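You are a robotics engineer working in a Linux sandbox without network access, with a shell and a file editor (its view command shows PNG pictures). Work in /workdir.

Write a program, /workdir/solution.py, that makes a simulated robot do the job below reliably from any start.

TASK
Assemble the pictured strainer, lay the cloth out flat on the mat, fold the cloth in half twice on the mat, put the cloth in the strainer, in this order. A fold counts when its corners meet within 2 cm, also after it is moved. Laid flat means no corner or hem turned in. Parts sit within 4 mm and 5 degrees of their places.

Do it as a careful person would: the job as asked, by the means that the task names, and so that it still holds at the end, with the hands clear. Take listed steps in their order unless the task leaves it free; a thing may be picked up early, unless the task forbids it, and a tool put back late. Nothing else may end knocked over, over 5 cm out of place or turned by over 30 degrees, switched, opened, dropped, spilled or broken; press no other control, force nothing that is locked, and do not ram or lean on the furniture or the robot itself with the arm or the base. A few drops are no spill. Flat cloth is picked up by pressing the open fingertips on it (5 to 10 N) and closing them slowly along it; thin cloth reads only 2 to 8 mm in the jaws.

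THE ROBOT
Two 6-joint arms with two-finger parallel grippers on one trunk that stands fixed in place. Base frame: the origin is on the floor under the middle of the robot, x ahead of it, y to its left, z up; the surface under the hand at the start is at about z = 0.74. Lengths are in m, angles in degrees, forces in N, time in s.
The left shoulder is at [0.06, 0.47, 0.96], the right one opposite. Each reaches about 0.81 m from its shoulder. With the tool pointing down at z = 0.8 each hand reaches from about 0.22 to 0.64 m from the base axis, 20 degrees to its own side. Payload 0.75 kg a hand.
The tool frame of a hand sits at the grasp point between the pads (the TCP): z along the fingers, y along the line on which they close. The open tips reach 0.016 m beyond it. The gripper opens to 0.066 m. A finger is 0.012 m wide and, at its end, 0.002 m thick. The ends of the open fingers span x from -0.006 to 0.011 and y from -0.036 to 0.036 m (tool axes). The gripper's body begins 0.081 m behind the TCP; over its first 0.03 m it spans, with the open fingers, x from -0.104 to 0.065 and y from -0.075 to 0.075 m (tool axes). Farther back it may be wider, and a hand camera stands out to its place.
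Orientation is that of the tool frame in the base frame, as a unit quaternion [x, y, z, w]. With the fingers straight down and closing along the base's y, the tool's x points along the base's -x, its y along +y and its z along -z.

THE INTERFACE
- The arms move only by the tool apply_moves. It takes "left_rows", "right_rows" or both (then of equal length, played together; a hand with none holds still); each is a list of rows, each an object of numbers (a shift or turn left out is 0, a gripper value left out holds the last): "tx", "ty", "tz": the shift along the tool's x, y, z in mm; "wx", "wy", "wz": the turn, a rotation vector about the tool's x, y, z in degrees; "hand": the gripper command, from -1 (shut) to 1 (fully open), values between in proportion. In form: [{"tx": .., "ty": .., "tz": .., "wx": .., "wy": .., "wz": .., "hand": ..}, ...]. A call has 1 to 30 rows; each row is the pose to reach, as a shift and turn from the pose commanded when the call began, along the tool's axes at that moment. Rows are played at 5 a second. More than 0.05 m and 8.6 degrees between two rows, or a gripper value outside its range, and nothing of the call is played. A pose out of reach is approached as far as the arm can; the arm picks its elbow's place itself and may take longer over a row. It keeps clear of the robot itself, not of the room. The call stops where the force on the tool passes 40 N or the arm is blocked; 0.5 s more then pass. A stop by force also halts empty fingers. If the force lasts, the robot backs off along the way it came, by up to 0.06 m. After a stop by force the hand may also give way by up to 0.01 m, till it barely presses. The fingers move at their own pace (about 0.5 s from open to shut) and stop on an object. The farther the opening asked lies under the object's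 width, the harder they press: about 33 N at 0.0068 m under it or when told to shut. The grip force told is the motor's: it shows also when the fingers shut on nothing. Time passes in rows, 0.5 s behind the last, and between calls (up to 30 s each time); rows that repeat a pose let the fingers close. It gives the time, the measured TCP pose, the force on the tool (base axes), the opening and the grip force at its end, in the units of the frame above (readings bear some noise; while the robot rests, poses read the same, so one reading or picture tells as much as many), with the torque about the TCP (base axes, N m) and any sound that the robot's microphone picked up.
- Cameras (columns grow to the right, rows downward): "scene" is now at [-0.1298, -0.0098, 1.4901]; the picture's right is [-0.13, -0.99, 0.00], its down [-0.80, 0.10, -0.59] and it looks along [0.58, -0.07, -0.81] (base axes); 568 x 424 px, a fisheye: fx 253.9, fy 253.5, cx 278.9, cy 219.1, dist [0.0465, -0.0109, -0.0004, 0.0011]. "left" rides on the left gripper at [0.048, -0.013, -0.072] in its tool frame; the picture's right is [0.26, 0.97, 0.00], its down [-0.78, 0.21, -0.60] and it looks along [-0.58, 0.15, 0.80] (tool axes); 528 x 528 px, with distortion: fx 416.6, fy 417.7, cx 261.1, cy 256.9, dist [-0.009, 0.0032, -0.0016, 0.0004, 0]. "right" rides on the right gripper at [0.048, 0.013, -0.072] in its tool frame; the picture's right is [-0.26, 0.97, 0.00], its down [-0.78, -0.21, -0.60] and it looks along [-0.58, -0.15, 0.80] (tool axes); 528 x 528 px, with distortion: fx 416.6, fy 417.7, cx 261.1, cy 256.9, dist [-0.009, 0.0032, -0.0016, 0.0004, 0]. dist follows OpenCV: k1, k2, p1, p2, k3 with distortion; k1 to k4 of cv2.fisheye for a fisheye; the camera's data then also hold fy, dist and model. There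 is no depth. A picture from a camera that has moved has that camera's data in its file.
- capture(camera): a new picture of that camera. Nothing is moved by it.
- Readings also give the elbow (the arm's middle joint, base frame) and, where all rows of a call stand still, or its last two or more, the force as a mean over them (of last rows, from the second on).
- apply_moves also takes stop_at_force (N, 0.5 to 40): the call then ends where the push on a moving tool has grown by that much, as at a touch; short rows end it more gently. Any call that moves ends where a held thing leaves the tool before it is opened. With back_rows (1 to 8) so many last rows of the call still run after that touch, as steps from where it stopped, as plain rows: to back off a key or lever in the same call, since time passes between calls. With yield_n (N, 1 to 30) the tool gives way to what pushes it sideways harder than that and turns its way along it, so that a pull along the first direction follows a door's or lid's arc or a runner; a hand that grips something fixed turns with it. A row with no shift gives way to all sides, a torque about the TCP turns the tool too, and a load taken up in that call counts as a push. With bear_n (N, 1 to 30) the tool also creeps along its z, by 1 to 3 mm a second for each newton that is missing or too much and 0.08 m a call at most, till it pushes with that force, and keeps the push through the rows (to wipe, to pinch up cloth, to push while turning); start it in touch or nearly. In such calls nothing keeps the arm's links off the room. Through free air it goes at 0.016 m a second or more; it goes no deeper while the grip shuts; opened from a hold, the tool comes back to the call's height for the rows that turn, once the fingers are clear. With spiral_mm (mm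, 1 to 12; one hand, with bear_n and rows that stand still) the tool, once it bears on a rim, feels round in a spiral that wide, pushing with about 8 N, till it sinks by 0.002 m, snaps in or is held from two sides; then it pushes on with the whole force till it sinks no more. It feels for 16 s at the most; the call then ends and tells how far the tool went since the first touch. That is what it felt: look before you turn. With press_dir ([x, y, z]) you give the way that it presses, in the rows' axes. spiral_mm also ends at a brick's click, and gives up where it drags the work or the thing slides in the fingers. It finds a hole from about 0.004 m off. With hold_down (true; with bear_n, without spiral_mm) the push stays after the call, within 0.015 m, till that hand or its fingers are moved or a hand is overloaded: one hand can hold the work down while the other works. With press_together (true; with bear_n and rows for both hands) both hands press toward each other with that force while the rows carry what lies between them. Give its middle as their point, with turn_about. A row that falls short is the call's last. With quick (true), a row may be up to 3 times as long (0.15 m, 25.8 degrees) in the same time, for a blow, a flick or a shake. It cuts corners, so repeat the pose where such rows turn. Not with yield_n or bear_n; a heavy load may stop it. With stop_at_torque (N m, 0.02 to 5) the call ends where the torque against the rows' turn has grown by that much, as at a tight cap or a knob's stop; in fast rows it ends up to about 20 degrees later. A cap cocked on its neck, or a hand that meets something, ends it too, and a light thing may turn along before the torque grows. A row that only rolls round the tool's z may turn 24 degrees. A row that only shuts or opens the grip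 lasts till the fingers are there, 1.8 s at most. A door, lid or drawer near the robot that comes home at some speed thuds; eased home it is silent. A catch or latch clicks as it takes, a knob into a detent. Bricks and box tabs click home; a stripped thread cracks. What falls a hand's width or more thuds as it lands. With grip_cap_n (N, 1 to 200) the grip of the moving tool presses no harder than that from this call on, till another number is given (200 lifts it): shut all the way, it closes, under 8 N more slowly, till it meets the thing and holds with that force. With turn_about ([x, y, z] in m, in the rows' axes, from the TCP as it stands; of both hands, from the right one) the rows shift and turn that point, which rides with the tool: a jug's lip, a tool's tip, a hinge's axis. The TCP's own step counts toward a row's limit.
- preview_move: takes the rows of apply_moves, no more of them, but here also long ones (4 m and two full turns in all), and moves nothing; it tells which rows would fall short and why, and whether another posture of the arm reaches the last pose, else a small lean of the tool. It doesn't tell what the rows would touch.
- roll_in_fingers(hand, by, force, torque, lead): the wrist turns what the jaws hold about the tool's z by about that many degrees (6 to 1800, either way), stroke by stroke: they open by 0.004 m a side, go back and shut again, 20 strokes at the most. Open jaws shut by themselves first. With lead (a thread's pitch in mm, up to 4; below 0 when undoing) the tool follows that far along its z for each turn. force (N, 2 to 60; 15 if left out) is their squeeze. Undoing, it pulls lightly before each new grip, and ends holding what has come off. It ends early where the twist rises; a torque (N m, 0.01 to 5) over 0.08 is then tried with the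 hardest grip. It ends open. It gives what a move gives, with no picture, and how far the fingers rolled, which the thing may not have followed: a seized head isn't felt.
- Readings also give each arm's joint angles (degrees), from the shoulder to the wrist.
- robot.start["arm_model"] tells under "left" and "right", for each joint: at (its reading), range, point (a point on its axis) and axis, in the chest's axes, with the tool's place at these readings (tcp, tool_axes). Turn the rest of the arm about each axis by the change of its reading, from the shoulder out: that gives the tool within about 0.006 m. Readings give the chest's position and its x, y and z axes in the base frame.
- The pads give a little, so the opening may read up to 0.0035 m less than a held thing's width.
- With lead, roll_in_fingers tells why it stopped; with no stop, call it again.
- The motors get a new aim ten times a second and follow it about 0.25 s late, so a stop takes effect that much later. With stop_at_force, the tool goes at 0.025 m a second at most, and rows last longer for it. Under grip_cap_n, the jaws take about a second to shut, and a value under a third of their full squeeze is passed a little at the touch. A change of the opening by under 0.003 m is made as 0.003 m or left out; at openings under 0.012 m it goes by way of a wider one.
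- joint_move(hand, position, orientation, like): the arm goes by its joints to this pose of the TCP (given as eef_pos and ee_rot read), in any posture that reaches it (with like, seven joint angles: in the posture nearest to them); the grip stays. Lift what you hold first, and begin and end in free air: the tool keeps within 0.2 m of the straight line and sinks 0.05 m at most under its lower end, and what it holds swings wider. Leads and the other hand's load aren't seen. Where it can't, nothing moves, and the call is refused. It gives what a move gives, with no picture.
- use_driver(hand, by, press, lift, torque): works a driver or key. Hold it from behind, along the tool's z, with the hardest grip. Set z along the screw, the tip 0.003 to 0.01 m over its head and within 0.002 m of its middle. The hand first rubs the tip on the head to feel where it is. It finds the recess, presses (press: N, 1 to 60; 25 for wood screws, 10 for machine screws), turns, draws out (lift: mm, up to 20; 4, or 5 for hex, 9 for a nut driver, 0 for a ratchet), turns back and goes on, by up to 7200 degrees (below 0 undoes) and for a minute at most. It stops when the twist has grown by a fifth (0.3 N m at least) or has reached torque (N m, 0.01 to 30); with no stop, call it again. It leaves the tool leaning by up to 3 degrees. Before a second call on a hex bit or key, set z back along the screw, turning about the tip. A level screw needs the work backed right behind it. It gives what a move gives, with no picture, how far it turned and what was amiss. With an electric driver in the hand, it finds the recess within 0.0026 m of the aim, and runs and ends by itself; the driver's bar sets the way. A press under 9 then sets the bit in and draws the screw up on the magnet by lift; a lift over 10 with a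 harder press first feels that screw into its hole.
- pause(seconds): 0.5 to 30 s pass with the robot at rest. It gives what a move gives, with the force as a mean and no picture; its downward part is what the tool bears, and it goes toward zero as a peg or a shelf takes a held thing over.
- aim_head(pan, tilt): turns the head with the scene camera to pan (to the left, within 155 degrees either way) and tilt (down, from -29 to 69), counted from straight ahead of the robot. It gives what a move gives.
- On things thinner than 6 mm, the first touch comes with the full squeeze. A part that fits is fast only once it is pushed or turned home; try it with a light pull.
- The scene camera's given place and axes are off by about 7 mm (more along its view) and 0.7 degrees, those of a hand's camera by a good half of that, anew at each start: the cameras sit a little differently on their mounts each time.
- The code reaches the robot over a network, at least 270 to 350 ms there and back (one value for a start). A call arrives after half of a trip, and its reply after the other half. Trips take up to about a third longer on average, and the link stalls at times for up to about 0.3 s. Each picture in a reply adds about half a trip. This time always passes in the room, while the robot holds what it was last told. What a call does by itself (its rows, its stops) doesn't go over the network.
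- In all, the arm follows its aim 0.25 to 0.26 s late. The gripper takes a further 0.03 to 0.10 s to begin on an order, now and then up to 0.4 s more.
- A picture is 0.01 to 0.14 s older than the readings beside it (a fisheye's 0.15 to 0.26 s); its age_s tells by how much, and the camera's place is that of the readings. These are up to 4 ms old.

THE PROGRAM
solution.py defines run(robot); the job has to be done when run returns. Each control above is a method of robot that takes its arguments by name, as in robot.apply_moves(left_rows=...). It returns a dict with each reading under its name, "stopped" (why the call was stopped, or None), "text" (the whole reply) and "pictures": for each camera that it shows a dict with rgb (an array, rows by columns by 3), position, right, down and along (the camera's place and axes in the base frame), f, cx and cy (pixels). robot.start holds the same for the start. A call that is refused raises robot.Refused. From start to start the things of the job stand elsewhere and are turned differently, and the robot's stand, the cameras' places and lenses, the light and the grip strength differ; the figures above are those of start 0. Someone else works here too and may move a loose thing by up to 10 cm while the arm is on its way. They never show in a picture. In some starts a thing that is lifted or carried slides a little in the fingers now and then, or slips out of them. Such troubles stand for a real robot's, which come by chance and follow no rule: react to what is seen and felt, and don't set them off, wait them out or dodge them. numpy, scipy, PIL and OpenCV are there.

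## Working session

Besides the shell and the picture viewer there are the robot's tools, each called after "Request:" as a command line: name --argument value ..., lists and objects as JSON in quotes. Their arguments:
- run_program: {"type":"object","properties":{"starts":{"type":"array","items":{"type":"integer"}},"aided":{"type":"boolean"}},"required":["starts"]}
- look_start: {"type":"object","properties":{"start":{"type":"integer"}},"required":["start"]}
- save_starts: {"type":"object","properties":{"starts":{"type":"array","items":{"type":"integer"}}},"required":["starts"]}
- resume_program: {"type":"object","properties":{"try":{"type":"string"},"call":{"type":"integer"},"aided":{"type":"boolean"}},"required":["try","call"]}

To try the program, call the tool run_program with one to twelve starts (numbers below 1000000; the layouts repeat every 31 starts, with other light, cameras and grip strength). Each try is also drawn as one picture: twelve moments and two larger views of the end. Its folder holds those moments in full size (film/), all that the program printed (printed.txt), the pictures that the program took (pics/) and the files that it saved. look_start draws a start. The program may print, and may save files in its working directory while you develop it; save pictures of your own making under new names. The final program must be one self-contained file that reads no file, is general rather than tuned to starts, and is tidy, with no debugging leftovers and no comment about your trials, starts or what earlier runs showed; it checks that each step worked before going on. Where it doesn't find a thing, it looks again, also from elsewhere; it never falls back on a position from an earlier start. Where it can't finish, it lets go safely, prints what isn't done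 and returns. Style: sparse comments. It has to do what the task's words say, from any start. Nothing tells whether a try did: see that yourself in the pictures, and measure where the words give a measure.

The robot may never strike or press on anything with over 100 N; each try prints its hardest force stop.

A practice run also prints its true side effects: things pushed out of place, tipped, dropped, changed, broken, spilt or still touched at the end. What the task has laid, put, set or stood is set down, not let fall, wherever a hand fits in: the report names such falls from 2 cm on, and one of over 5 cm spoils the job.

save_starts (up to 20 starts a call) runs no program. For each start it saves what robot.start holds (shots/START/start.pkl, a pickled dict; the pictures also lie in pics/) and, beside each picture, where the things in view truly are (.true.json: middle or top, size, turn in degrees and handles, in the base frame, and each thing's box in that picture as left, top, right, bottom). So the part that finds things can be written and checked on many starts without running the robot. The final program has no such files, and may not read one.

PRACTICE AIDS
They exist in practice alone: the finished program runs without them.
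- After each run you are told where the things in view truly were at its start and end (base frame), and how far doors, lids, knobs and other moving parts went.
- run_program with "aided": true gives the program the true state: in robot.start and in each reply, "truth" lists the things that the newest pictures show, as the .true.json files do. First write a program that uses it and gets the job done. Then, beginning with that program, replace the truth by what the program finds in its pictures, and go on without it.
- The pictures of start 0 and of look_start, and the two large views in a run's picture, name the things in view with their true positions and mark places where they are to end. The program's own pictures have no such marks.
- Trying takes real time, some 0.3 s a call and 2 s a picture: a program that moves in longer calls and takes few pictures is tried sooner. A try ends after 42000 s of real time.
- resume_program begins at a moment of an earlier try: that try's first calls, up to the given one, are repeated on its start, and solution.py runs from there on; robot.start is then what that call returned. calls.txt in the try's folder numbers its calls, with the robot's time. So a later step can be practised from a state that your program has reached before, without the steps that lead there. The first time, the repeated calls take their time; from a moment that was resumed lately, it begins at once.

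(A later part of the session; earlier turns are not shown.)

```bash
cd /workdir && cat src/50_assembly.py
```

```text
# ---------------------------------------------------------------- assembling

SQUARE_IN_HAND = np.r_[0.004, 0.008, 0.003, np.radians([4, 0.5, 2])]
IN_HAND = np.r_[0.004, 0.008, 0.003, np.radians([4, 12, 2])]
NEAR_SEAT = np.r_[0.004, 0.004, 0.004, np.radians([2, 6, 1.5])]
VIEW_ERROR = np.r_[0.002, 0.002, 0.0005, np.radians([0.05, 0.05, 0.3])]
# A part that is held up is rubbed to and fro: x and y in mm, heading in degrees.
RUBS = [(4.5, 0, 0), (-5.5, 0, 0.8), (3, 5, 0), (6.5, 0, 0.8)]
BODY = HAND.points[HAND.points[:, 2] < -0.075]


def finger_points(opening):
    return np.array([[x * (0.006 + 0.15 * back), side * (opening / 2 + outer * (0.002 + 0.42 * back)), TIP - back]
                     for back in np.arange(0, 0.07, 0.004) for side in (1, -1) for x in (1, -1) for outer in (0, 1)])


def clearance(points, obstacles):
    return min([1] + [shape.distance(S, points) for shape, S in obstacles])


def plan_grasp(arm, middle, looks, thickness, depth, rolls, obstacles, tilt=0):
    """The most upright reachable tool pose astride a bar that keeps the hand off the obstacles, and its opening; or None."""
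    best = np.inf, None
    for look, roll, pitch in itertools.product(looks, rolls, range(-24, 25, 6)):
        cost = abs(roll) / 8 + abs(pitch) / 12
        R = turn(toward(look) * np.radians(tilt + roll)) @ tool_down(look, pitch)
        T = pose(middle + R[:, 2] * (depth - TIP), R)
        opening = thickness * (np.cos(np.radians(roll)) + abs(np.sin(np.radians(roll)))) + 0.012
        T = shifted(T, UP * max(0, TABLE + 0.0005 - apply(T, finger_points(opening))[:, 2].min()))
        if cost > best[0] or any(arm.reach(S, margin=4) is None for S in (T, shifted(T, UP * 0.07), backed(T, 0.09))):
            continue
        room = clearance(apply(T, np.r_[finger_points(opening), BODY, BODY - [0, 0, 0.03]]), obstacles)
        cost += 700 * max(0, 0.004 - room) + abs(arm.reach(T)[5]) / 10
        if room > 0 and cost < best[0]:
            best = cost, (T, opening)
    return best[1]


def squared(held):
    """A held rail's pose once its bar lies flat against the pads."""
    across = max((side * held[:3, axis] for side in (1, -1) for axis in (0, 2)), key=lambda v: v[1])
    R = turn(unit(np.cross(across, [0, 1, 0])) * np.arccos(np.clip(across[1], -1, 1))) @ held[:3, :3]
    return pose(apply(held, BAR) * [1, 0, 1] - R @ BAR, R)


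def offset(shape, A, B):
    return norm(apply(A, shape.points) - apply(B, shape.points)).max()


class Assembly:
    def __init__(self, rig, mat):
        self.rig, self.mat = rig, mat
        self.dish = None
        self.filled = []
        self.loose = []
        self.notch_heading = None
        self.held = None
        self.taken_from = None
        self.sieve = None
        self.side_turns = [0, -30]
        self.doubts = 0
        self.searches = [self.search_mat, self.search_dish]

    def fixed(self):
        return [(DISH, self.dish)] + [(RAIL, self.dish @ seat) for seat in self.filled]

    def ground(self, p):
        return MAT_TOP if square_distance(self.mat, p) < MAT_HALF else TABLE

    def stand_by(self):
        self.rig.go({self.rig.left: pose([0.3, self.mat[1, 3] + 0.2, 1.0], tool_down(-65, 10))})

    def side_views(self, target):
        """The left hand's pictures from two sides of the dish, each trued on its rim. They renew its pose while no sieve hides it."""
        rig = self.rig
        yaw = next((yaw for yaw in (-62, -70, -78) if rig.vantage(rig.left, target, yaw, 15, 0.37, 0) is not None), -86)
        self.side_turns.reverse()
        views = sum((rig.look_at(rig.left, target, yaw + turned, 15, 0.37, 0) for turned in self.side_turns), [])
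        if not views:
            raise Failed('the left hand does not get to see the dish')
        dish, agree = fit([DISH_RIM], views, self.dish, ON_TABLE, (0.008, 0.004, 0.002), self.fixed()[1:])
        dbg('side dish', len(views), agree, mm(difference(dish, self.dish)))  # DBG
        if agree > 0.25 and len(self.filled) < 3:
            self.dish = dish
        for view in views:
            dish, agree = fit([DISH_RIM], [view], self.dish, VIEW_ERROR, (0.006, 0.003, 0.002), self.fixed()[1:])
            if agree > 0.25:
                view.T = self.dish @ inverse(dish) @ view.T
        return views

    def close_on(self, arm, part, grasp, opening, widths, unmoved=lambda: True):
        """Go down to the grasp and shut; returns the part's pose in the hand, or comes back up without it."""
        rig = self.rig
        rig.move(arm, backed(grasp, 0.035), width=opening)
        rig.settle([arm], 0.0012, 0.7, 3)
        if unmoved() and rig.move(arm, grasp, step=0.012) and (rig.settle([arm], 0.0022, 0.7, 2) or rig.arrived(arm, 0.005, 2)):
            dbg('at grasp', mm(difference(arm.tool(), grasp)), arm.width, opening)  # DBG
            rig.grip([arm], 0)
            dbg('gripped', arm.width, mm(difference(arm.tool(), grasp)))  # DBG
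            if widths[0] < arm.width < widths[1] and unmoved():
                rig.holding, self.doubts = [arm], 0
                if part[2, 3] < MAT_TOP + 0.005:
                    self.taken_from = part
                self.held = inverse(arm.tool()) @ part
                return self.held
            rig.grip([arm], opening)
        rig.move(arm, backed(grasp, 0.09))

    def let_go(self, arm, opening):
        self.rig.holding = []
        self.rig.grip([arm], np.clip(arm.width + 0.01, opening, FULL_OPEN))
        self.rig.move(arm, backed(arm.tool(arm.goal), 0.04), step=0.015)
        self.rig.rise(arm, 0.07, FULL_OPEN)

    def put_back(self, arm):
        """Stand a part that did not go in where it was taken from."""
        if arm.width > 0.003:
            self.rig.park(self.rig.other(arm))
            place = self.taken_from @ inverse(self.held)
            if self.rig.move(arm, shifted(place, UP * max(0, arm.tool(arm.goal)[2, 3] - place[2, 3])), step=0.025):
                self.rig.move(arm, place, step=0.008)

    def persist(self, step, *arguments):
        """Repeat a step until it works."""
        for _ in range(10):
            dbg_time()  # DBG
            try:
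                if step(*arguments):
                    return True
            except self.rig.troubles:
                dbg('TROUBLE', traceback.format_exc())  # DBG
                self.loose, self.sieve = [], None
                for arm in self.rig.holding:
                    with contextlib.suppress(Failed):
                        self.put_back(arm)
                    self.let_go(arm, 0.03)
        return False

    def measure_held(self, shapes, held, target):
        """The held part's pose in the right hand, or None if it is not seen there."""
        views, tool = self.side_views(target), self.rig.right.tool()
        best, square = (0, None), shapes == [RAIL] and self.rig.right.width < 0.0165
        if square:
            held = squared(held)
        for slide, tilt in itertools.product((0, -0.02, 0.02), (0, -0.12, 0.12)):
            guess = tool @ pose([slide, 0, 0], turn([0, tilt, 0])) @ held
            part, agree = fit(shapes, views, guess, SQUARE_IN_HAND if square else IN_HAND, others=self.fixed())
            best = max(best, (agree, part), key=lambda b: b[0])
            if agree > 0.6:
                break
        dbg('held', best[0], best[1] is not None and mm(difference(best[1], tool @ held)))  # DBG
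        return inverse(tool) @ best[1] if best[0] > 0.3 else None

    def lower_into(self, shapes, held, seat, hover):
        """Bring the held part over its seat, line it up and ease it in, or else put it back. True if it went in."""
        rig, arm = self.rig, self.rig.right
        for _ in range(5):
            if not rig.move(arm, shifted(self.dish @ seat, UP * hover) @ inverse(held), step=0.03) or arm.width < 0.003:
                break
            measured = self.measure_held(shapes, held, (self.dish @ seat)[:3, 3] + UP * 0.03)
            if measured is None:
                continue
            change = offset(shapes[0], held, measured)
            held = self.held = measured
            if change < 0.015:
                if self.ease_in(held, self.dish @ seat):
                    return True
                rig.rise(arm, hover - (arm.tool(arm.goal) @ held)[2, 3] + (self.dish @ seat)[2, 3])
        dbg('GAVE UP', arm.width)  # DBG
        self.put_back(arm)
        return False

    def ease_in(self, held, seat):
        """Straight down, kept in line by the readings until just above the notches, and then by feel. False if the part is held up."""
        rig, arm = self.rig, self.rig.right
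        trim, rubs = np.zeros(6), iter(RUBS)

        def go(height, nudges=(0,), step=0.006):
            poses = (nudged(shifted(seat, UP * height), trim + nudge) @ inverse(held) for nudge in nudges)
            if not rig.move(arm, *poses, step=step) or arm.width < 0.003:
                raise Failed('the part was lost')
            dbg('eased', height, len(nudges), mm(difference(arm.tool() @ held, seat)))  # DBG
            return difference(arm.tool() @ held, seat)

        with contextlib.suppress(Failed):
            for aim in (0.023, 0.0195, 0.016, 0.013, 0.0105):
                error = go(aim) - np.r_[0, 0, aim, 0, 0, 0]
                if aim < 0.018 and error[2] > 0.003:
                    return False
                trim -= 0.8 * error if aim > 0.018 else np.where(np.abs(error) > [0.0002, 0.0004, 1, 1, 1, 0.002], 0.7 * error, 0)
            height = aim
            while height > 0.0014:
                aim = max(height - 0.005, -0.001)
                height = go(aim)[2]
                if height > max(aim + 0.002, 0.0014):
                    rub = next(rubs, None)
                    if rub is None:
                        break
                    nudge = np.r_[rub[0] / 1000, rub[1] / 1000, 0, 0, 0, np.radians(rub[2])]
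                    height = go(height - 0.003, (0, nudge, -nudge, 0), 0.0025)[2]
            return height < 0.002
        return False

    def inspect(self, shapes, seat):
        """Where the released part is seen (None if not near its seat), and whether it sits in the seat."""
        views = self.side_views((self.dish @ seat)[:3, 3] + UP * 0.02)
        for x, z in ((0, 0), (0, 0.008), (0.012, 0.008), (-0.012, 0.008)):
            part, agree = fit(shapes, views, shifted(self.dish @ seat, [x, 0, z]), NEAR_SEAT, others=self.fixed())
            if agree > 0.35:
                break
        dbg('inspect', agree, mm(difference(part, self.dish @ seat)), offset(shapes[0], part, self.dish @ seat))  # DBG
        return (part, offset(shapes[0], part, self.dish @ seat) < 0.0042) if agree > 0.35 else (None, False)

    # ------------------------------------------------------------ rails

    def search_dish(self, from_above):
        self.rig.park(self.rig.right)
        views = [from_above] + self.side_views(self.dish[:3, 3] + UP * 0.05)
        return rail_on_dish(views, self.dish, self.mat, self.fixed() + [(RAIL, T) for T in self.loose])

    def search_mat(self, _):
        rig = self.rig
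        rig.park(rig.left)
        views = (rig.look_at(rig.right, self.mat[:3, 3] - [0.05, 0, 0], yaw, -15, 0.34, -0.2) for yaw in (10, 80))
        return rail_on_mat(sum(views, []), self.mat)

    def survey(self):
        rig = self.rig
        rig.park()
        self.dish, views = find_dish(rig, self.filled)
        for yaw, shift in ((-90, 0.0), (90, 0.05)):
            views += rig.look_at(rig.right, [0.65, self.dish[1, 3] + shift, TABLE], yaw, -15, 0.42, -0.2)
        self.loose = sorted(rails_on_table(views, self.dish, self.mat, 3 - len(self.filled), self.fixed()),
                            key=lambda T: (not on_its_feet(T), T[0, 3]))
        for search in list(self.searches):
            if len(self.loose) + len(self.filled) < 3:
                self.searches.reverse()
                fallen = search(views[0])
                self.loose[:0] = [] if fallen is None else [fallen]
        dbg('true rails', [(t['centre'], t['yaw']) for t in truth('bearer rail') or []])  # DBG

    def rail_grasp(self, rail, obstacles):
        """A grasp on the rail's middle or else on an end; also its opening."""
        look = wrap(heading(rail[:, 1]) - 90, 180) - 90
        tilt = np.degrees(np.arctan2(np.cross(UP, rail[:3, 2]) @ toward(look), rail[2, 2]))
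        for along in (0, -0.097, 0.097, -0.131, 0.131):
            thickness = 0.035 if abs(along) > 0.11 and abs(rail[2, 2]) < 0.5 else 0.016
            grasp = plan_grasp(self.rig.right, apply(rail, BAR + [0, along, 0]), [look], thickness, 0.0085, range(-44, 45, 4), obstacles,
                               0.6 * wrap(tilt, 90))
            if grasp:
                return grasp
        raise Failed('a rail lies out of reach')

    def well_held(self):
        """Whether the rail is held from above by its middle. Caught by its edges, it may turn flat in the fingers at any time."""
        if self.rig.right.width < 0.0165:
            self.held = squared(self.held)
        return abs(self.held[1, 2]) < 0.42 and self.held[2, 2] < 0 and abs(self.held[0, 3]) < 0.06

    def stand(self, obstacles):
        """Stand the held rail where the hand can take it from above, and return its pose there."""
        rig, arm = self.rig, self.rig.right
        start, carried = arm.tool(arm.goal), np.r_[apply(self.held, RAIL.points), finger_points(0.03), BODY]
        for x in sorted(np.arange(0.16, 0.35, 0.01), key=lambda x: abs(x - 0.25)):
            place = pose(self.dish[:3, 3] + [x, -0.02, 0], spin(0 if (start @ self.held)[1, 1] > 0 else 180))
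            end = place @ inverse(self.held)
            if arm.reach(end) is not None and all(clearance(apply(backed(end, back), carried), obstacles) > 0.012 for back in (0, 0.03)):
                break
        else:
            raise Failed('there is no room for the rail')
        for height in np.arange(0.01, 0.1, 0.015):
            route = [pose(at(T[:3, 3], max(start[2, 3], end[2, 3]) + height), T[:3, :3]) for T in (start, end)]
            swept = (apply(nudged(route[0], difference(*route[::-1]) * s), carried) for s in np.linspace(0, 1, 12))
            if all(clearance(points, obstacles) > 0.004 for points in swept):
                break
        dbg('stand', height, end[:3, 2], end[:3, 3])  # DBG
        if rig.move(arm, *route, step=0.012) and not self.well_held():
            rig.move(arm, place @ inverse(self.held), step=0.005)
            dbg('stood', arm.width, mm(difference(arm.tool(), end)))  # DBG
            self.let_go(arm, 0.032)
            return place

    def meeting(self, place):
        """Poses in which the left hand takes the rail by its top from the right one, and in which it stands it at the place."""
        left, right = self.rig.arms
        for (y, roll), along, end, look, yaw in itertools.product(((0, 45), (0, 60), (0, 30), (0, 85), (0.06, 85), (-0.06, 95)),
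                                                                  (0.06, -0.06, 0.08, -0.08), (90, -90), (90, -90), (0, 180)):
            rail = pose([0.42, y, 0.93], turn([-np.radians(roll), 0, 0]) @ spin(end))
            grip = pose(BAR + [0, along, 0.0075], tool_down(look))
            giving, taking, standing = rail @ inverse(self.held), rail @ grip, place @ pose([0, 0, 0], spin(yaw)) @ grip
            joints = [arm.reach(T, margin=6) for arm, T in ((left, taking), (right, giving), (left, standing), (left, backed(taking, 0.09)))]
            if all(q is not None for q in joints) and abs(joints[0][5] - joints[2][5]) < 2.6 and arm_gap({left: joints[0], right: joints[1]}) > 0.01:
                dbg('meeting', along, roll, end, look, yaw)  # DBG
                return giving, grip, standing
        raise Failed('the hands cannot pass the rail')

    def hand_over(self):
        """A rail that fell on its side is passed to the left hand, which stands it on the mat. Returns its pose there."""
        rig, (left, right) = self.rig, self.rig.arms
        place = pose([self.mat[0, 3] - 0.09, 0.6 * self.mat[1, 3], MAT_TOP])
        rig.park(left)
        if not (rig.rise(right, 0.09) and rig.move(right, pose(at(self.dish[:3, 3], 0.93), right.tool(right.goal)[:3, :3]))):
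            return None
        self.well_held()
        giving, grip, standing = self.meeting(place)
        rig.go({right: giving}, None)
        rig.settle([right], 0.002, 1, 2)
        rail = right.tool() @ self.held
        rig.go({left: backed(rail @ grip, 0.09)})
        if right.width < 0.011 or self.close_on(left, rail, rail @ grip, 0.036, (0.011, 0.025)) is None:
            self.put_back(right)
            return self.let_go(right, 0.03)
        self.let_go(right, 0.036)
        rig.holding, self.taken_from = [left], place
        rig.park(right)
        rig.go({left: shifted(standing, UP * 0.1)}, None)
        stood = rig.move(left, shifted(standing, UP * 0.012), step=0.02) and left.width > 0.011
        if stood:
            rig.settle([left], 0.0015, 0.7, 2)
            rig.move(left, standing, step=0.005, force=-3 * UP)
        dbg('stood', stood, left.width, mm(difference(left.tool(), standing)))  # DBG
        self.let_go(left, 0.032)
        rig.park(left)
        return place if stood else None

    def take_rail(self, rail, anew=2):
        """Pick the rail up; returns its pose in the hand, or None. One that is badly held is put down and taken anew."""
        rig, arm = self.rig, self.rig.right
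        obstacles = self.fixed() + [(RAIL, T) for T in self.loose]
        rig.go({arm: backed(self.rail_grasp(rail, obstacles)[0], 0.09)})
        if self.ground(apply(rail, BAR)) == TABLE:
            spread, least = (ON_TABLE, 0.4) if rail[2, 3] < MAT_TOP + 0.005 and np.abs(rail[2, :3]).max() > 0.99 else (NEAR_SEAT, 0.1)
            seen, agree = fit([RAIL], [rig.look(arm)], rail, spread, (0.008, 0.004, 0.002), obstacles)
            dbg('rail again', agree, mm(difference(seen, rail)))  # DBG
            self.doubts = self.doubts + 1 if agree < least else 0
            if self.doubts in (1, 2):
                return None
            rail = rail if self.doubts else seen
        grasp, opening = self.rail_grasp(rail, obstacles)
        dbg('grasp', grasp[:3, 3], grasp[:3, 2], opening)  # DBG
        if self.close_on(arm, rail, grasp, opening, (0.011, max(0.025, opening - 0.01))) is None:
            return None
        if not self.well_held():
            place = self.stand(obstacles) if -self.held[2, 2] > abs(self.held[1, 2]) - 0.05 else self.hand_over()
            if rig.stopped or not rig.holding:
                return self.take_rail(place, anew - 1) if place is not None and anew else None
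        if rig.rise(arm, max(TABLE + 0.072 - (arm.tool(arm.goal) @ self.held)[2, 3], 0.035)) and self.well_held():
            return self.held

    def set_rail(self, seat):
        """One try at the seat. A rail that is left askew in it is the next to be taken."""
        if not self.loose:
            self.survey()
        if not self.loose:
            return False
        self.stand_by()
        held = self.take_rail(self.loose.pop(0))
        went_in = held is not None and self.lower_into([RAIL], held, seat, 0.034)
        if self.rig.holding:
            self.let_go(self.rig.right, 0.03)
        rail, done = self.inspect([RAIL], seat) if went_in else (None, False)
        if done:
            self.filled.append(seat)
        else:
            self.loose = [] if rail is None else [rail] + self.loose
        return done

    # ------------------------------------------------------------ sieve

    def sight_sieve(self, arm, place, distance=0.36):
        for _ in range(2):
            views = self.rig.look_at(arm, at(place, 0.776), arm.bearing(place), -18, distance, -0.2)
            sieve = find_sieve(views, place, self.ground(place)) if views else None
            if sieve is None or norm(sieve[:2, 3] - place[:2]) < 0.06:
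                break
            place = sieve[:3, 3]
        return sieve

    def notch_side(self, sieve):
        """The sieve's pose with the notched walls on its y axis."""
        options, views = [sieve, sieve @ pose([0, 0, 0], spin(90))], []
        for yaw in (45, 80, 15):
            look = yaw + heading(sieve[:, 0])
            views += self.rig.look_at(self.rig.left, sieve[:3, 3] - toward(look) * 0.08, look, 12, 0.33, 0)
            contrasts = [notch_contrast(views, T) for T in options]
            dbg('notches', len(views), contrasts)  # DBG
            if abs(contrasts[0] - contrasts[1]) > 0.15:
                break
        return options[int(np.argmax(contrasts))]

    def take_sieve(self, arm, sieve, wall):
        """Grip the middle of a wall (its heading from the sieve's x); returns the sieve's pose in the hand, or None."""
        def plan(sieve):
            looks = heading(sieve[:, 0]) + wall + np.array([90, -90])
            grasp = plan_grasp(arm, apply(sieve, toward(wall) * 0.1045 + UP * 0.026), looks, 0.012, 0.01, [0], [])
            if not grasp:
                raise Failed('the sieve stands out of reach')
            return grasp

        def unmoved():
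            """Whether the sieve is still in its place, for as long as the fingers leave enough of it in sight."""
            if shares[-1] > 0.7:
                shares.append(fit([SIEVE_RIM], [self.rig.look(arm)], seen, ON_TABLE, (0.006, 0.003, 0.002))[1])
            dbg('unmoved?', shares, truth('strainer') and truth('strainer')[0]['centre'], seen[:2, 3])  # DBG
            self.doubts += shares[-1] < 0.2
            return shares[-1] >= 0.2 or self.doubts > 2

        shares = [1]
        self.rig.go({arm: backed(plan(sieve)[0], 0.1)})
        seen, agree = fit([SIEVE_RIM], [self.rig.look(arm)], sieve, ON_TABLE, (0.006, 0.003, 0.002))
        dbg('sieve again', agree, mm(difference(seen, sieve)))  # DBG
        return self.close_on(arm, seen, *plan(seen), (0.003, 0.011), unmoved) if agree > 0.4 else None

    def fetch_sieve(self, place):
        """The left hand stands the sieve on the mat, where the right hand reaches it, with its notches along y."""
        rig, arm = self.rig, self.rig.left
        for shift in (0.33, 0.1, 0.5) if self.notch_heading is None else (0.05, 0.33, 0.5):
            sieve = self.sight_sieve(arm, self.mat[:3, 3] + [-0.06, shift, 0], 0.42)
            if sieve is not None:
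                break
        else:
            return False
        if self.notch_heading is None:
            sieve = self.notch_side(sieve)
            rig.rise(arm, 0.06)
        elif abs(wrap(heading(sieve[:, 0]) - self.notch_heading, 180)) > 45:
            sieve = sieve @ pose([0, 0, 0], spin(90))
        if norm(apply(sieve, [0, 0.1, 0]) - arm.shoulder) > norm(apply(sieve, [0, -0.1, 0]) - arm.shoulder) or sieve[1, 1] < -0.8:
            sieve = sieve @ pose([0, 0, 0], spin(180))
        held = self.take_sieve(arm, sieve, 90)
        if held is None:
            return False
        start, high = arm.tool(arm.goal) @ held, MAT_TOP + 0.035
        clear = at([place[0, 3], self.mat[1, 3] + 0.03], high)
        turns = [pose(clear, spin(a)) for a in np.linspace(heading(start[:, 0]), heading(place[:, 0]), 5)]
        route = [shifted(start, UP * 0.04)] + turns + [shifted(place, UP * 0.035)]
        carried = rig.move(arm, *(T @ inverse(held) for T in route), step=0.025)
        dbg('carried', carried, arm.width, mm(difference(arm.tool(), arm.tool(arm.goal))))  # DBG
        self.notch_heading = heading((arm.tool() @ held)[:, 0])
        if carried:
            rig.move(arm, place @ inverse(held), step=0.007, force=-2 * UP)
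        self.let_go(arm, 0.026)
        return carried

    def set_sieve(self):
        """One try at the sieve. One that is left askew on the rails is taken from there at the next."""
        rig, arm = self.rig, self.rig.right
        middle, sieve, self.sieve = self.mat[:3, 3], self.sieve, None
        place = pose([middle[0] - 0.065, np.clip(0, middle[1] - 0.05, middle[1] + 0.05), MAT_TOP], self.dish[:3, :3])
        if sieve is None:
            rig.park()
            if self.fetch_sieve(place):
                rig.park(rig.left)
                sieve = self.sight_sieve(arm, place[:3, 3])
        else:
            self.stand_by()
        held = None if sieve is None else self.take_sieve(arm, sieve, 180)
        if held is None:
            return False
        went_in = rig.rise(arm, TABLE + 0.095 - (arm.tool() @ held)[2, 3]) and self.lower_into([SIEVE, SIEVE_RIM], held, SIEVE_SEAT, 0.04)
        self.let_go(arm, 0.024)
        if not went_in:
            rig.park(arm)
        self.sieve, done = self.inspect([SIEVE, SIEVE_RIM], SIEVE_SEAT)
        return done


def assemble(rig, mat):
    """Returns the sieve's pose."""
    work = Assembly(rig, mat)
    if not all(work.persist(work.set_rail, seat) for seat in RAIL_SEATS):
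        raise Failed('a rail could not be set into its notches')
    if not work.persist(work.set_sieve):
        raise Failed('the sieve could not be set on the rails')
    rig.park()
    return work.dish @ SIEVE_SEAT
```

```bash
cd /workdir && cat src/78_fold.py
```

```text
# ---------------------------------------------------------------- folding and stowing the cloth

HALF_SIDE, PLEAT = 0.138, 0.015
# A pinch takes only the top layer, so layers are clamped from the side: how far along and in from their corner, and what the jaws then read.
INSET, BITE = 0.03, 0.024
TWO_LAYERS, FOUR_LAYERS = 0.002, 0.0033
# The lower fingertip's way at the mat's edge: how far inward, how high above the table, and the opening.
SETTING = [(-0.03, 0.15, 0.046), (-0.003, 0.012, 0.046), (0, 0, 0.046)]
SHUTTING = [(0.004 * s, 0.006 + 0.009 * s, 0.046 * (1 - s)) for s in (0, 0.3, 0.6, 0.8, 1)]
# Where the other hand may bear on the cloth to push it there: how far along and in from the clamp.
PUSHES = np.array([(0.026, 0.08), (0.024, 0.092), (0.022, 0.105), (0.022, 0.115), (0.01, 0.115)])
Push = collections.namedtuple('Push', 'origin shift swing offsets')
# The hands' routes, and the edges of the lower half that each hand's camera expects: a point, the way out across it, and a weight.
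Turnover = collections.namedtuple('Turnover', 'routes edges')
OPEN_FINGERS = Shape([[(-12, -48, -30), (12, 48, 16)]], None, spacing=15)
# Lean, pitch and skew of a hand that reaches in from its side.
ATTITUDES = np.array(list(itertools.product(range(10, 61, 5), range(-20, 41, 5), range(-45, 46, 5))), float)
# In the sieve the opened fingers leave by way of the corners, so that none is left drooping.
LEAVING = np.array([(0.001, 0.001, 0.002), (-0.037, -0.007, -0.002), (-0.042, -0.024, 0.018), (-0.042, -0.024, 0.11)])
ARC = np.array([0.08, 0.19, 0.32, 0.46, 0.6, 0.74, 0.87, 0.975, 1])


def landing(end, way, length, drag):
    """A way for the fingertips that lays hanging cloth down so that it trails behind them."""
    s = np.linspace(0, 1, 8)[:, None]
    path = end - way * (length + drag) * (1 - s) + UP * (length - 0.004) * (1 - 0.25 * s - 0.75 * s ** 2.5)
    return [path[0] + UP * 0.03, *path]


def arc(first, last):
    return first + (last - first) * ARC[:, None] + np.sin(np.pi * ARC)[:, None] * UP * 0.105


def sideways(arm, point, roll, lean, pitch, skew):
    """The pose of a hand that reaches in from its side, with the fingers above each other, rolled over away from the robot."""
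    R = spin(-arm.side * skew) @ tool_down(0, lean, -90 * arm.side) @ turn(-UP * arm.side * np.radians(roll)) @ turn([0, np.radians(pitch), 0])
    return pose(point - R[:, 2] * TIP, R)


def finger_at(arm, tip, width, lean, skew):
    """The sideways pose in which the lower fingertip is at tip."""
    T = sideways(arm, tip, 0, lean, 0, skew)
    return shifted(T, T[:3, 1] * np.sign(T[2, 1]) * (width / 2 + 0.002))


def open_hand_gap(T, other):
    ends = apply(other.tool(), [[0, y * (other.width / 2 + 0.003), TIP] for y in (1, -1)])
    return min(hand_gap(T, other.tool()), OPEN_FINGERS.distance(T, ends))


def edge_offset(view, point, way, limit):
    """How far beyond the point on the mat, going that way, the cloth ends; at most limit either way. What the fingers hide does not count."""
    offsets = np.arange(-limit, limit, 0.0005)
    pixels = view.project(at(point, MAT_TOP + 0.003) + np.outer(offsets, way))
    evidence = view.sample((paleness(view) - 0.2) * ~view.dark, pixels)
    return offsets[np.argmax(np.cumsum(evidence) - 100 * np.abs(offsets))]


def is_folded(sight, times, ease):
    """Whether the footprint is that of the cloth folded once or twice with its edges together, give or take ease."""
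    if not sight.found:
        return False
    _, sides, stray = sight.rectangle(0.5)
    dbg('folded?', times, sight.area, np.round(sides * 1000), stray)  # DBG
    short, long = np.sort(sides).reshape(2, 2)
    if times == 1:
        return np.abs(short - 0.1385).max() < 0.0095 + ease and np.abs(long - 0.281).max() < 0.02 + ease and stray < 0.018 + ease
    return np.abs(sides - 0.1405).max() < 0.015 + ease and stray < 0.02 + ease


def inner_edge(light, plain):
    """Which cells lie behind the innermost of the faint, straight steps that run nearly along the rows."""
    rise = np.gradient(blur(light, 0.6), axis=0) * plain
    rise = np.minimum(rise - plain * blur(rise, 3) / (blur(plain, 3) + 1e-3), 0.02)
    (rows, columns), slopes = np.indices(light.shape), np.linspace(-0.4, 0.4, 41)
    sheared = [map_coordinates(rise, [rows + slope * (columns - 60), columns], order=1) for slope in slopes]
    scores = uniform_filter1d(sheared, 50)[:, :110, 60:110].max(2)
    best = scores.max(0)
    peaks = np.flatnonzero((best > 0.0055 + 1.2 * np.median(best[60:])) & (best == maximum_filter1d(best, 9)))
    dbg('steps', np.median(best[60:]), [(int(i) // 2 - 15, int(best[i] * 1000)) for i in peaks])  # DBG
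    return rows >= (peaks[-1] + slopes[scores[:, peaks[-1]].argmax()] * (columns - 60) if len(peaks) else 0)


def corner_spread(view, quad):
    """How far apart a close view shows the layers' corners to be, at the quad's near right corner."""
    step, cells = 0.0005, np.stack(np.indices((170, 170)), -1)
    pixels = view.project(quad[1] + UP * 0.004 + (cells - 30) * step @ unit(quad[[0, 2]] - quad[1]))
    cloth = cv2.morphologyEx(np.uint8(view.sample(paleness(view) * bright(view), pixels) > 0.5), cv2.MORPH_OPEN, np.ones((7, 7)))
    plain, light = cv2.erode(cloth * (view.sample(stripes(view), pixels) < 0.05), disc(4)), view.sample(view.light, pixels)
    top = cloth * inner_edge(light, plain) * inner_edge(light.T, plain.T).T
    if not top.any():
        return SIDE
    marks = np.array([min(np.argwhere(mask), key=toward(way)[:2].dot) for mask, way in ((top, 45), (cloth, 25), (cloth, 45), (cloth, 65))])
    return norm(marks[:, None] - marks[None]).max() * step


class Laundry(Spreading):
    def __init__(self, rig, mat, sieve):
        super().__init__(rig, mat, sieve)
        # The strip's open near corner lies by the mat's left edge, and its far end in both arms' reach.
        self.strip_heading = -9 - 140 * self.middle[1]
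        self.strip_place = self.middle + [-0.008, MAT_HALF - 0.012 - (spin(self.strip_heading) @ [INSET - HALF_SIDE, HALF_SIDE / 2, 0])[1], 0]
        self.packet_place = self.middle + [-0.085, MAT_HALF - 0.085, 0]
        # Where the free corners of the folded cloth were left.
        self.loose = None
        self.last_seen = None

    def see(self, place, radius):
        self.last_seen = self.find(place, radius)
        dbg_layers('seen', self)  # DBG
        return self.last_seen

    def find_strainer(self):
        rig, known = self.rig, self.sieve
        for lean in (-18, 0):
            views = rig.look_at(rig.right, known[:3, 3] + UP * 0.036, 0, lean, 0.38, -0.2)
            seen = find_sieve(views, known[:3, 3], known[2, 3]) if views else None
            if seen is not None:
                dbg('strainer', mm(difference(seen, known)))  # DBG
                self.note_strainer(pose(seen[:3, 3], spin(wrap(heading(seen[:, 0]) - heading(known[:, 0]), 90)) @ known[:3, :3]))
                return True
        return False

    def corners_meet(self, arm, quad, corner, yaw, limit):
        """Whether a close look shows the layers together at that corner of the quad."""
        rig, target = self.rig, quad[corner] + unit(quad.mean(0) - quad[corner]) * 0.021 + UP * 0.004
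        lift = UP * max(0, SAFE_HEIGHT - 0.064 - target[2])
        above = rig.vantage(arm, target + lift, yaw, 0, 0.16, -0.2)
        if above is None:
            return True
        rig.go({arm: above})
        rig.move(arm, shifted(above, -lift), step=0.02)
        spread = corner_spread(rig.look(arm), np.roll(quad, 1 - corner, 0))
        dbg('spread', arm.name, corner, spread, limit, int(norm(upright(above)[0]))); dbg_layers('close', self); note('close', index=DBG['pics'], quad=np.roll(quad, 1 - corner, 0), corners=true_corners(self.mat) if truth('cloth') else None)  # DBG
        return spread < limit

    # ------------------------------------------------------------ sliding and clamping

    def sliding_route(self, arm, spot, place, swing, yaw):
        """Cost and poses that draw the open fingertips from the spot to the place, turning them by swing."""
        poses, cost, lean, joints = [], 0, 0, None
        for share in np.linspace(0, 1, 3 + int(abs(swing) / 25)):
            for lean in sorted(range(-48, 49, 4), key=lambda a: abs(a) + 0.5 * abs(a - lean)):
                T = standing(at(spot + (place - spot) * share ** (1 + abs(swing) / 90), MAT_TOP + 0.004), tool_down(yaw + swing * share, lean), 0)
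                q = arm.reach(T, margin=3)
                if (q is not None and (joints is None or np.abs(q - joints).max() < 1) and self.crowding(T) < 0.5
                        and all(open_hand_gap(T, other) > 0.008 for other in self.rig.holding)):
                    break
            else:
                return np.inf, arm, None
            poses, cost, joints = poses + [T], cost + abs(lean), q
        return cost, arm, poses

    def slide(self, origin, shift, swing, offsets=np.zeros((1, 3))):
        """Shift the folded cloth and turn it about the origin, with a free hand at the first of the offsets that it reaches."""
        for offset in offsets:
            options = (self.sliding_route(arm, origin + offset, origin + shift + spin(swing) @ offset, swing, yaw)
                       for arm in self.rig.arms if arm not in self.rig.holding for yaw in range(0, 360, 20))
            for cost, arm, poses in sorted(options, key=lambda option: option[0]):
                if poses and self.way_up({arm: poses[0]}) and self.way_up({arm: poses[-1]}):
                    dbg('slide', arm.name, cost, offset, shift, swing, np.round(poses[-1][:3, 0], 1))  # DBG
                    return self.drag({arm: poses}, FULL_OPEN)
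        return False

    def scoop_route(self, quad, inset, overlap, radius=np.inf):
        """Poses that set the left hand's lower finger on the table beside the mat, inset from the cloth's near left corner, and shut the hand.

        Also returns the hand's skew, and the slide that makes the cloth overlap the finger, on a curve of that radius.
        """
        arm, out, along = self.rig.left, self.mat[:3, 1], unit(quad[3] - quad[0])
        rim, inward, wanted = quad[0] + along * inset, spin(-90) @ along, np.degrees(0.028 / radius) - heading(along)
        for lean, skew in sorted(itertools.product((55, 50, 45), range(0, 36, 5)), key=lambda a: abs(a[1] - wanted) - 3 * a[0]):
            gap = (MAT_HALF + 0.003 + 0.007 * np.sin(np.radians(skew)) - (rim - self.middle) @ out) / (-inward @ out)
            poses = [finger_at(arm, at(rim + inward * (depth - gap), TABLE + z), width, lean, skew) for depth, z, width in SETTING + SHUTTING]
            if all(arm.reach(T, margin=2) is not None and self.crowding(T) < 0.9 for T in poses):
                dbg('scoop', lean, skew, wanted, gap, tips(poses[-1]), np.degrees(arm.reach(poses[-1], margin=2)).round())  # DBG
                length = gap + overlap
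                return poses, skew, Push(rim, -inward * length, -np.degrees(length / radius), PUSHES @ [along, inward])
        raise Failed('the hand does not reach the mat\'s edge')

    def squeeze(self, route, marks):
        arm = self.rig.left
        path = self.rig.lines({arm: route}, 0.05)[arm]
        return self.rig.play({arm: path}, {arm: np.interp(np.linspace(0, len(marks) - 1, len(path)), range(len(marks)), [mark[2] for mark in marks])})

    def back_out(self, route):
        rig = self.rig
        rig.holding = [arm for arm in rig.holding if arm is rig.right]
        self.squeeze(route[-2:len(SETTING) - 1:-1], SHUTTING[-2::-1])
        rig.move(rig.left, shifted(route[len(SETTING)], [0, 0.045, 0.004]), step=0.012)

    def scoop(self, route, push, least):
        """The right hand slides the cloth off the mat's edge onto the left one's lower finger. That hand shuts, and keeps what reads as all layers.

        Returns its picture from before it shut, or None.
        """
        rig, left = self.rig, self.rig.left
        rig.go({left: route[0]}, SETTING[0][2])
        rig.move(left, route[1], step=0.02)
        rig.settle([left], 0.001, 0.7, 3)
        rig.holding = [left]
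        done = rig.move(left, route[2], step=0.004) and rig.move(left, route[2], force=-3 * UP)
        dbg('set', mm(difference(left.tool(), route[2])), dbg_lower_tip(left))  # DBG
        done = done and self.slide(*push)
        dbg_layers('pushed', self)  # DBG
        view = rig.look(left)
        done = done and self.squeeze(route[len(SETTING):], SHUTTING) and left.width > least
        dbg_layers('clamped', self); dbg_bite(self, left)  # DBG
        return view if done else self.back_out(route)

    def rolling_route(self, arm, start, points, rolls, leans, skews):
        """Sideways poses through the points, as near to the wanted attitudes as the arm and the strainer allow, or None."""
        poses, attitude, joints = [], np.array([leans[0], 0, skews[0]]), arm.reach(start, margin=-3)
        for point, roll, lean, skew in zip(points, rolls, leans, skews):
            costs = np.abs(ATTITUDES - [lean, 0, skew]).sum(1) + ((ATTITUDES - attitude) ** 2).sum(1) / 25
            for attitude in ATTITUDES[np.argsort(costs)[:700]]:
                T = sideways(arm, point, roll, *attitude)
                q = arm.reach(T, margin=2) if self.crowding(T) < 0.7 else None
                if q is not None and q[4] > 0.3 and (joints is None or np.abs(q - joints).max() < 1.3):
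                    break
            else:
                dbg('no side pose', arm.name, point, roll)  # DBG
                return None
            dbg('side', arm.name, point, int(roll), attitude, np.degrees(q).round()) if os.environ.get('LEGS') else None  # DBG
            poses, joints = poses + [T], q
        return poses

    def unclamp(self, arm, route):
        """Open a little on the way to the first pose, draw the fingers out to the second, and rise through the rest."""
        rig = self.rig
        dbg_layers('laid', self)  # DBG
        rig.holding = []
        path = rig.lines({arm: route[:1]}, 0.003)[arm]
        rig.play({arm: path}, {arm: np.linspace(0, 0.016, len(path) + 1)[1:]})
        dbg_layers('opened', self)  # DBG
        rig.move(arm, route[1], step=0.008)
        rig.move(arm, *route[2:], step=0.018)
        dbg_layers('released', self)  # DBG

    # ------------------------------------------------------------ first fold

    def fold_once(self, sight, strip):
        """Lift the cloth by a pleat in each hand, so that both halves hang, and lay it down with the fold toward the robot."""
        rig, quad = self.rig, sight.rectangle()[0]
        # The lower half gets a little more, which it loses when its corner is clamped.
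        ends = [near + unit(far - near) * (min(norm(far - near) / 2, HALF_SIDE) + more) for near, far, more in zip(quad[:2], quad[:1:-1], (0.006, 0))]
        across_sides = spin(90) @ unit([-1, -1, 1, 1] @ sight.quad())
        along, middle = unit(unit(ends[0] - ends[1]) + across_sides), np.mean(ends, 0)
        pinches = {arm: Pinch(middle + along * arm.side * (norm(ends[0] - middle) - 0.025), heading(along) + 90, 0.04) for arm in rig.arms}
< truncated lines 252-262 >
...           return False
        rig.rest(0.8)
        dbg_layers('lifted', self)  # DBG
        return self.lay(part(routes, 5), -AWAY, SWEEP)

    # ------------------------------------------------------------ second fold

    def strip_errors(self, quad):
        """How far the strip must be shifted and turned to lie in its place, with the fold to the right."""
        lengthwise = max(quad[0] + quad[3] - quad[1] - quad[2], quad[2] + quad[3] - quad[0] - quad[1], key=norm)
        return at(self.strip_place - quad.mean(0), 0), (self.strip_heading - heading(lengthwise) + 45) % 180 - 45

    def turn_strip(self, sight):
        quad = sight.quad()
        middle, (shift, swing) = quad.mean(0), self.strip_errors(quad)
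        shares = np.linspace(0, 1, int(abs(swing) / 15) + 3)
        dbg('turn strip', mm(shift), swing)  # DBG
        for length in np.copysign(0.075, swing - 25) * np.array([1, -1]):
            offset = spin(self.strip_heading - swing) @ [length, -0.025, 0]
            with contextlib.suppress(Failed):
                return self.draw({self.rig.left: middle - offset, self.rig.right: middle + offset}, middle + np.outer(shares, shift), swing * shares)
        return self.slide(middle, shift, swing)

    def tauten(self, quad, corner):
        """The right hand holds the strip down by its fold, while the left one strokes the upper half out to that corner."""
        tip, fold = quad[corner], quad[corner ^ 1]
        out, along = unit(tip - fold), unit(quad[3 - corner] - tip)
        return self.smooth({self.rig.left: Pinch(tip + along * 0.02 - out * 0.008, heading(out), 0, 0.035, slack=90, press=4),
                            self.rig.right: Pinch(fold + along * 0.02 + out * 0.014, heading(out), 0, slack=90, press=8)}, 0.012, 0)

    def corner_route(self, start, skew, end, along):
        """Poses that roll the corner in the left hand over along the strip and lay it down at the end, and then take the hand away."""
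        last, s = at(end, MAT_TOP + 0.016), np.minimum(ARC / ARC[-2], 1)
        away = [last + spin(90) @ along * out + UP * z for out, z in ((-0.003, 0.005), (0.026, 0.006), (0.032, 0.03), (0.032, 0.07), (0.032, 0.11))]
        leans, skews = [60] * 6 + [55, 50, 50, 50, 50, 45, 40, 35], skew - 2 * (skew + heading(along)) * np.r_[s, [1] * 5]
        # Just before the end, the hand turns its camera toward the far hem.
        skews[len(ARC) - 3:len(ARC) - 1] -= [10, 20]
        for roll in (180, 165, 150):
            rolls = roll * np.r_[s + 0.08 * np.sin(2 * np.pi * s), 1, 1, 0.9, 0.8, 0.7]
            route = self.rolling_route(self.rig.left, start, [*arc(tips(start), last), *away], rolls, leans, skews)
            if route:
                dbg('turnover', roll, int(skews[-1]), -90 - int(heading(route[-6][:3, 2])), int(norm(upright(route[-6])[0])), last)  # DBG
                return route
        raise Failed('the hands do not reach across the cloth')

    def pinch_fold(self, view, expected, skew, more):
        """While the left hand holds its corner, the right one pinches the hem by the fold, and so much more. Returns a Turnover or None."""
        (left, right), sight = self.rig.arms, self.look(expected.mean(0), 0.17)
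        if not sight.found:
            return None
        quad, held = sight.fitted(expected), left.tool(left.goal)
        clamp, along = tips(held), unit(quad[2] + quad[3] - quad[0] - quad[1])
        out = spin(90) @ along
        hem, width = INSET + edge_offset(view, clamp - along * INSET - out * 0.005, -along, 0.009), (clamp - quad[1]) @ out
        travel, spot = along * (2 * HALF_SIDE - 2 * hem), clamp + along * (0.025 - hem) + out * (0.016 - width)
        dbg('pulled', mm(quad - [0, self.middle[1], 0])[:, :2].tolist(), mm(quad[1] - expected[1])[:2], mm([along, out] @ (clamp - quad[1])), heading(expected[3] - expected[0]), heading(along)); dbg_cloth('pulled', self)  # DBG
        dbg('hem', hem, 'width', width)  # DBG
        if abs(width - 0.116) > 0.014:
            return None
        end = clamp + travel
        route = self.corner_route(held, skew, end, along)
        pinches = {right: Pinch(spot + along * more / 2, heading(along), 0.04 + more, 0.017, slack=15)}
        points = arc(at(pinches[right].spot, MAT_TOP + 0.013), at(spot + travel - along * (0.008 + more) + out * 0.004, MAT_TOP + 0.014))
        poses = self.choose(pinches, {right: points})[1]
        taken = poses and self.pinch(pinches, poses, tries=1) and right.width > FIRM
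        planned = taken and self.plan({right: right.tool(right.goal)}, {right: points})[1]
        if not planned:
            return self.release(keep=[left]) if poses else None
        dbg_layers('both', self)  # DBG
        edges = {left: [(end + along * (hem - 0.005) - out * 0.015, along, 1), (end + along * 0.015 + out * 0.023, out, 0.5)],
                 right: [(end + along * 0.01 - out * (width - 0.003), -out, 0.5)]}
        return Turnover({left: route} | planned, edges)

    def turn_over(self, routes, edges):
        """Stop just short of the end, where each hand's camera finds an edge of the lower half, and come down on that."""
        rig, (left, right), last = self.rig, self.rig.arms, len(ARC) - 1
        if not (rig.follow(part(routes, 0, last), 0.014) and left.width > EMPTY):
            return False
        views = {arm: rig.look(arm) for arm in edges}
        shift = sum(way * weight * edge_offset(views[arm], point, way, 0.018) for arm in edges for point, way, weight in edges[arm])
        dbg('aim', mm([edge_offset(views[arm], point, way, 0.018) for arm in edges for point, way, weight in edges[arm]])); dbg_layers('hover', self)  # DBG
        # Taut cloth leaves the lower half alone, but it must be slack when it is let go.
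        wanted, span = tips(left.tool(left.goal)) - tips(right.tool(right.goal)), tips(left.tool()) - tips(right.tool())
        out, slack = unit(at(span, 0)), np.clip(norm(wanted) - norm(span) + 0.001, 0.006, 0.015)
        dbg('slack', slack)  # DBG
        # A lower half that has moved sideways has also turned about the fold.
        shifts = {left: shift, right: shift + out * slack + np.cross(out, UP) * 0.6 * (shift @ out)}
        routes = {arm: [shifted(T, shifts[arm]) for T in route[last:]] for arm, route in routes.items()}
        if not rig.follow(part(routes, 0, 1), 0.01):
            return False
        rig.settle(rig.arms, 0.002, 1, 1)
        dbg_layers('over', self)  # DBG
        rig.play({right: [right.goal] * 3}, {right: [0.01, 0.02, 0.03]})
        T = routes[right][0]
        rig.move(right, standing(at(tips(T), MAT_TOP + 0.005), T[:3, :3], 0.03), step=0.004, force=-3 * UP)
        self.unclamp(left, routes[left][1:])
        self.withdraw([right])
        return True

    def fold_again(self, sight, least):
        """Clamp the strip's open near corner, pinch the other near corner, and lay both on the far ones."""
        quad, turnover = sight.quad(), None
        clamp, skew, push = self.scoop_route(quad, INSET, 0.013, 0.2)
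        view = self.scoop(clamp, push, least)
        if not view:
            return False
        expected = push.origin + push.shift + (quad - push.origin) @ spin(push.swing).T
        with contextlib.suppress(Failed):
            for more in (0, 0.006, 0.012):
                turnover = turnover or self.pinch_fold(view, expected, skew, more)
        return self.turn_over(*turnover) if turnover else self.back_out(clamp)

    def pat(self, sight, corner):
        quad = sight.quad()
        outward = unit(quad[corner] - quad.mean(0))
        return self.smooth_singly(Pinch(quad[corner] - outward * 0.018, heading(outward), 0, slack=90, press=5), 0.013)

    def parted_corners(self, quad, limit):
        """Those of the strip's two open corners at which the halves do not meet."""
        return [corner for corner, yaw, least in ((3, -105, 0.009), (0, -75, 0.015))
                if not self.attempt(self.corners_meet, self.rig.left, quad, corner, self.strip_heading + yaw, max(limit, least))]

    def fold_twice(self, sight, ease):
        """Returns the sight of the folded cloth, or None if it has to be laid flat again."""
        strip = self.place - AWAY * 0.03
        done = self.attempt(self.fold_once, sight, strip)
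        sight = self.see(strip, 0.17 if done else 0.19)
        self.loose, tolerance, stroked = sight.quad()[3] if done else None, 0.8, False
        for rounds in range(9):
            if not is_folded(sight, 1, max(ease, 0.003) if rounds else ease):
                break
            shift, swing = self.strip_errors(sight.quad())
            dbg('strip errors', mm(shift), swing)  # DBG
            if max(abs(shift[0]) / 0.015, abs(shift[1] - 0.002 * swing) / 0.009, abs(swing) / 5) > tolerance:
                self.attempt(self.turn_strip, sight)
                sight, tolerance = self.see(self.strip_place, 0.17), tolerance + 0.2
            elif parted := self.parted_corners(sight.quad(), 0.027 + ease if stroked else 0):
                if stroked:
                    break
                for corner in parted:
                    self.attempt(self.tauten, sight.quad(), corner)
                    dbg_layers('TAUT', self)  # DBG
                sight, stroked = self.see(self.strip_place, 0.17), True
            else:
                done, tolerance = self.attempt(self.fold_again, sight, TWO_LAYERS - ease / 20), 0.6
                sight = self.see(sight.middle + toward(self.strip_heading) * 0.068 + [0, 0.02, 0], 0.12) if done else self.see(sight.middle, 0.17)
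            self.loose = sight.quad()[3]
        if sight.area > 0.36:
            return None
        for corner in (2, 3):
            self.attempt(self.pat, sight, corner)
        return self.see(sight.middle, 0.12)

    # ------------------------------------------------------------ stowing

    def ways_into_sieve(self, start, skew, inset):
        """The left hand's route that hangs the cloth up with its free corners to the right, and the right hand's that takes it there into the sieve."""
        (left, right), first, aloft = self.rig.arms, tips(start), np.array([0.43, 0.04, 1.0])
        s = np.linspace(0, 1, 7)[1:]
        up = self.rolling_route(left, start, first + (aloft - first) * np.c_[s ** 2, s ** 2, s], 90 * s ** 2, 55 - 35 * s, skew * (1 - s))
        if not up:
            raise Failed('the hand does not get the cloth up')
        taken = sideways(right, apply(up[-1], [inset - BITE, 0, TIP + 0.015]), 90, 55, 0, 0)
        slant = wrap(heading(self.sieve[:, 0]), 90)
        way = toward(slant - 135)
        path = landing(self.sieve[:3, 3] + way * 0.052 + UP * (MESH_HEIGHT + 0.018), way, 0.157, 0.02)
        points = [*np.linspace(tips(taken), path[0] + UP * 0.02, 5)[1:], *path[1:]]
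        points += list(path[-1] + LEAVING @ spin(slant).T)
        s = np.clip(np.arange(1, len(points) + 1) / 4, 0, 1)
        # In this attitude the cloth bends across its diagonal, which does not shift the layers on each other.
        down = self.rolling_route(right, taken, points, 90 - 50 * s, 55 - 10 * s, slant * s)
        if not down:
            raise Failed('the hand does not reach into the strainer')
        dbg('leans', [int(norm(upright(T)[0])) for T in up + down], int(heading(down[-5][:3, 2])), hand_gap(up[-1], taken))  # DBG
        return up, [taken, *down]

    def hand_over(self, taken, least):
        rig, (left, right) = self.rig, self.rig.arms
        rig.go({right: backed(taken, 0.06)})
        rig.settle(rig.arms, 0.002, 1, 2)
        dbg_layers('offered', self); dbg_bite(self, left)  # DBG
        if not (rig.move(right, taken, step=0.012) and rig.grip([right], 0) and right.width > least):
            dbg_layers('missed', self)  # DBG
            rig.grip([right], FULL_OPEN)
            rig.move(right, backed(taken, 0.06))
            rig.park(right)
            return False
        dbg_layers('clamped', self); dbg_bite(self, right)  # DBG
        rig.holding = [right]
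        rig.grip([left], 0.03)
        rig.move(left, shifted(left.tool(left.goal), [0, 0.04, 0.04]), step=0.015)
        rig.park(left)
        return True

    def lift_into_sieve(self, sight, least):
        """Clamp the cloth by its stack of free corners, pass it to the right hand, and lay it into the sieve."""
        rig, inset = self.rig, 0.046
        clamp, skew, push = self.scoop_route(sight.quad(), inset, 0.016)
        up, down = self.ways_into_sieve(clamp[-1], skew, inset)
        if not self.scoop(clamp, push, least):
            return False
        rig.park(rig.right)
        if not (rig.move(rig.left, *up, step=0.018) and self.hand_over(down[0], least) and rig.move(rig.right, *down[1:5], step=0.018)):
            return False
        rig.rest(0.8)
        dbg_layers('hung', self)  # DBG
        if not (self.has_cloth() and rig.move(rig.right, *down[5:-4], step=0.016) and self.has_cloth()):
            return False
        self.unclamp(rig.right, down[-4:])
        return True

    def stow(self, sight, ease):
        """Bring the folded cloth to the mat's left edge, free corners first, and lift it into the sieve. True if it was let go there."""
        tolerance = 0.8
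        for rounds in range(8):
            quad = sight.quad()
            middle, self.loose = quad.mean(0), min(quad, key=lambda p: norm(p - self.loose))
            if not is_folded(sight, 2, max(ease, 0.003) if rounds else ease):
                return False
            shift, swing = at(self.packet_place - middle, 0), wrap(135 - heading(self.loose - middle))
            dbg('packet errors', mm(shift), swing)  # DBG
            if max(norm(shift) / 0.013, abs(swing) / 7) < tolerance:
                if self.attempt(self.lift_into_sieve, sight, FOUR_LAYERS - ease / 20):
                    return True
                tolerance = 0.6
            elif self.attempt(self.slide, middle, shift, swing):
                self.loose, middle, tolerance = self.packet_place + spin(swing) @ (self.loose - middle), self.packet_place, tolerance + 0.2
            sight = self.see(middle, 0.12)
        return False

    def lies_in_sieve(self, ease):
        """Pat the free corners down, and see that the cloth is inside the walls with these corners together."""
        sight = self.see(self.sieve[:3, 3], 0.12)
        is_folded(sight, 2, 0)  # DBG
        if square_distance(self.sieve, sight.outline).max() < 0.108:
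            self.attempt(self.pat, sight, 1)
            sight = self.see(self.sieve[:3, 3], 0.12)
        quad = sight.quad()
        self.loose = quad[1]
        if square_distance(self.sieve, sight.outline).max() > 0.108 or not 0.19 < sight.area < 0.34:
            return False
        dbg('in sieve', square_distance(self.sieve, sight.outline).max(), sight.area, is_folded(sight, 2, 0))  # DBG
        return self.attempt(self.corners_meet, self.rig.right, quad, 1, 15, 0.0185 + ease)
```

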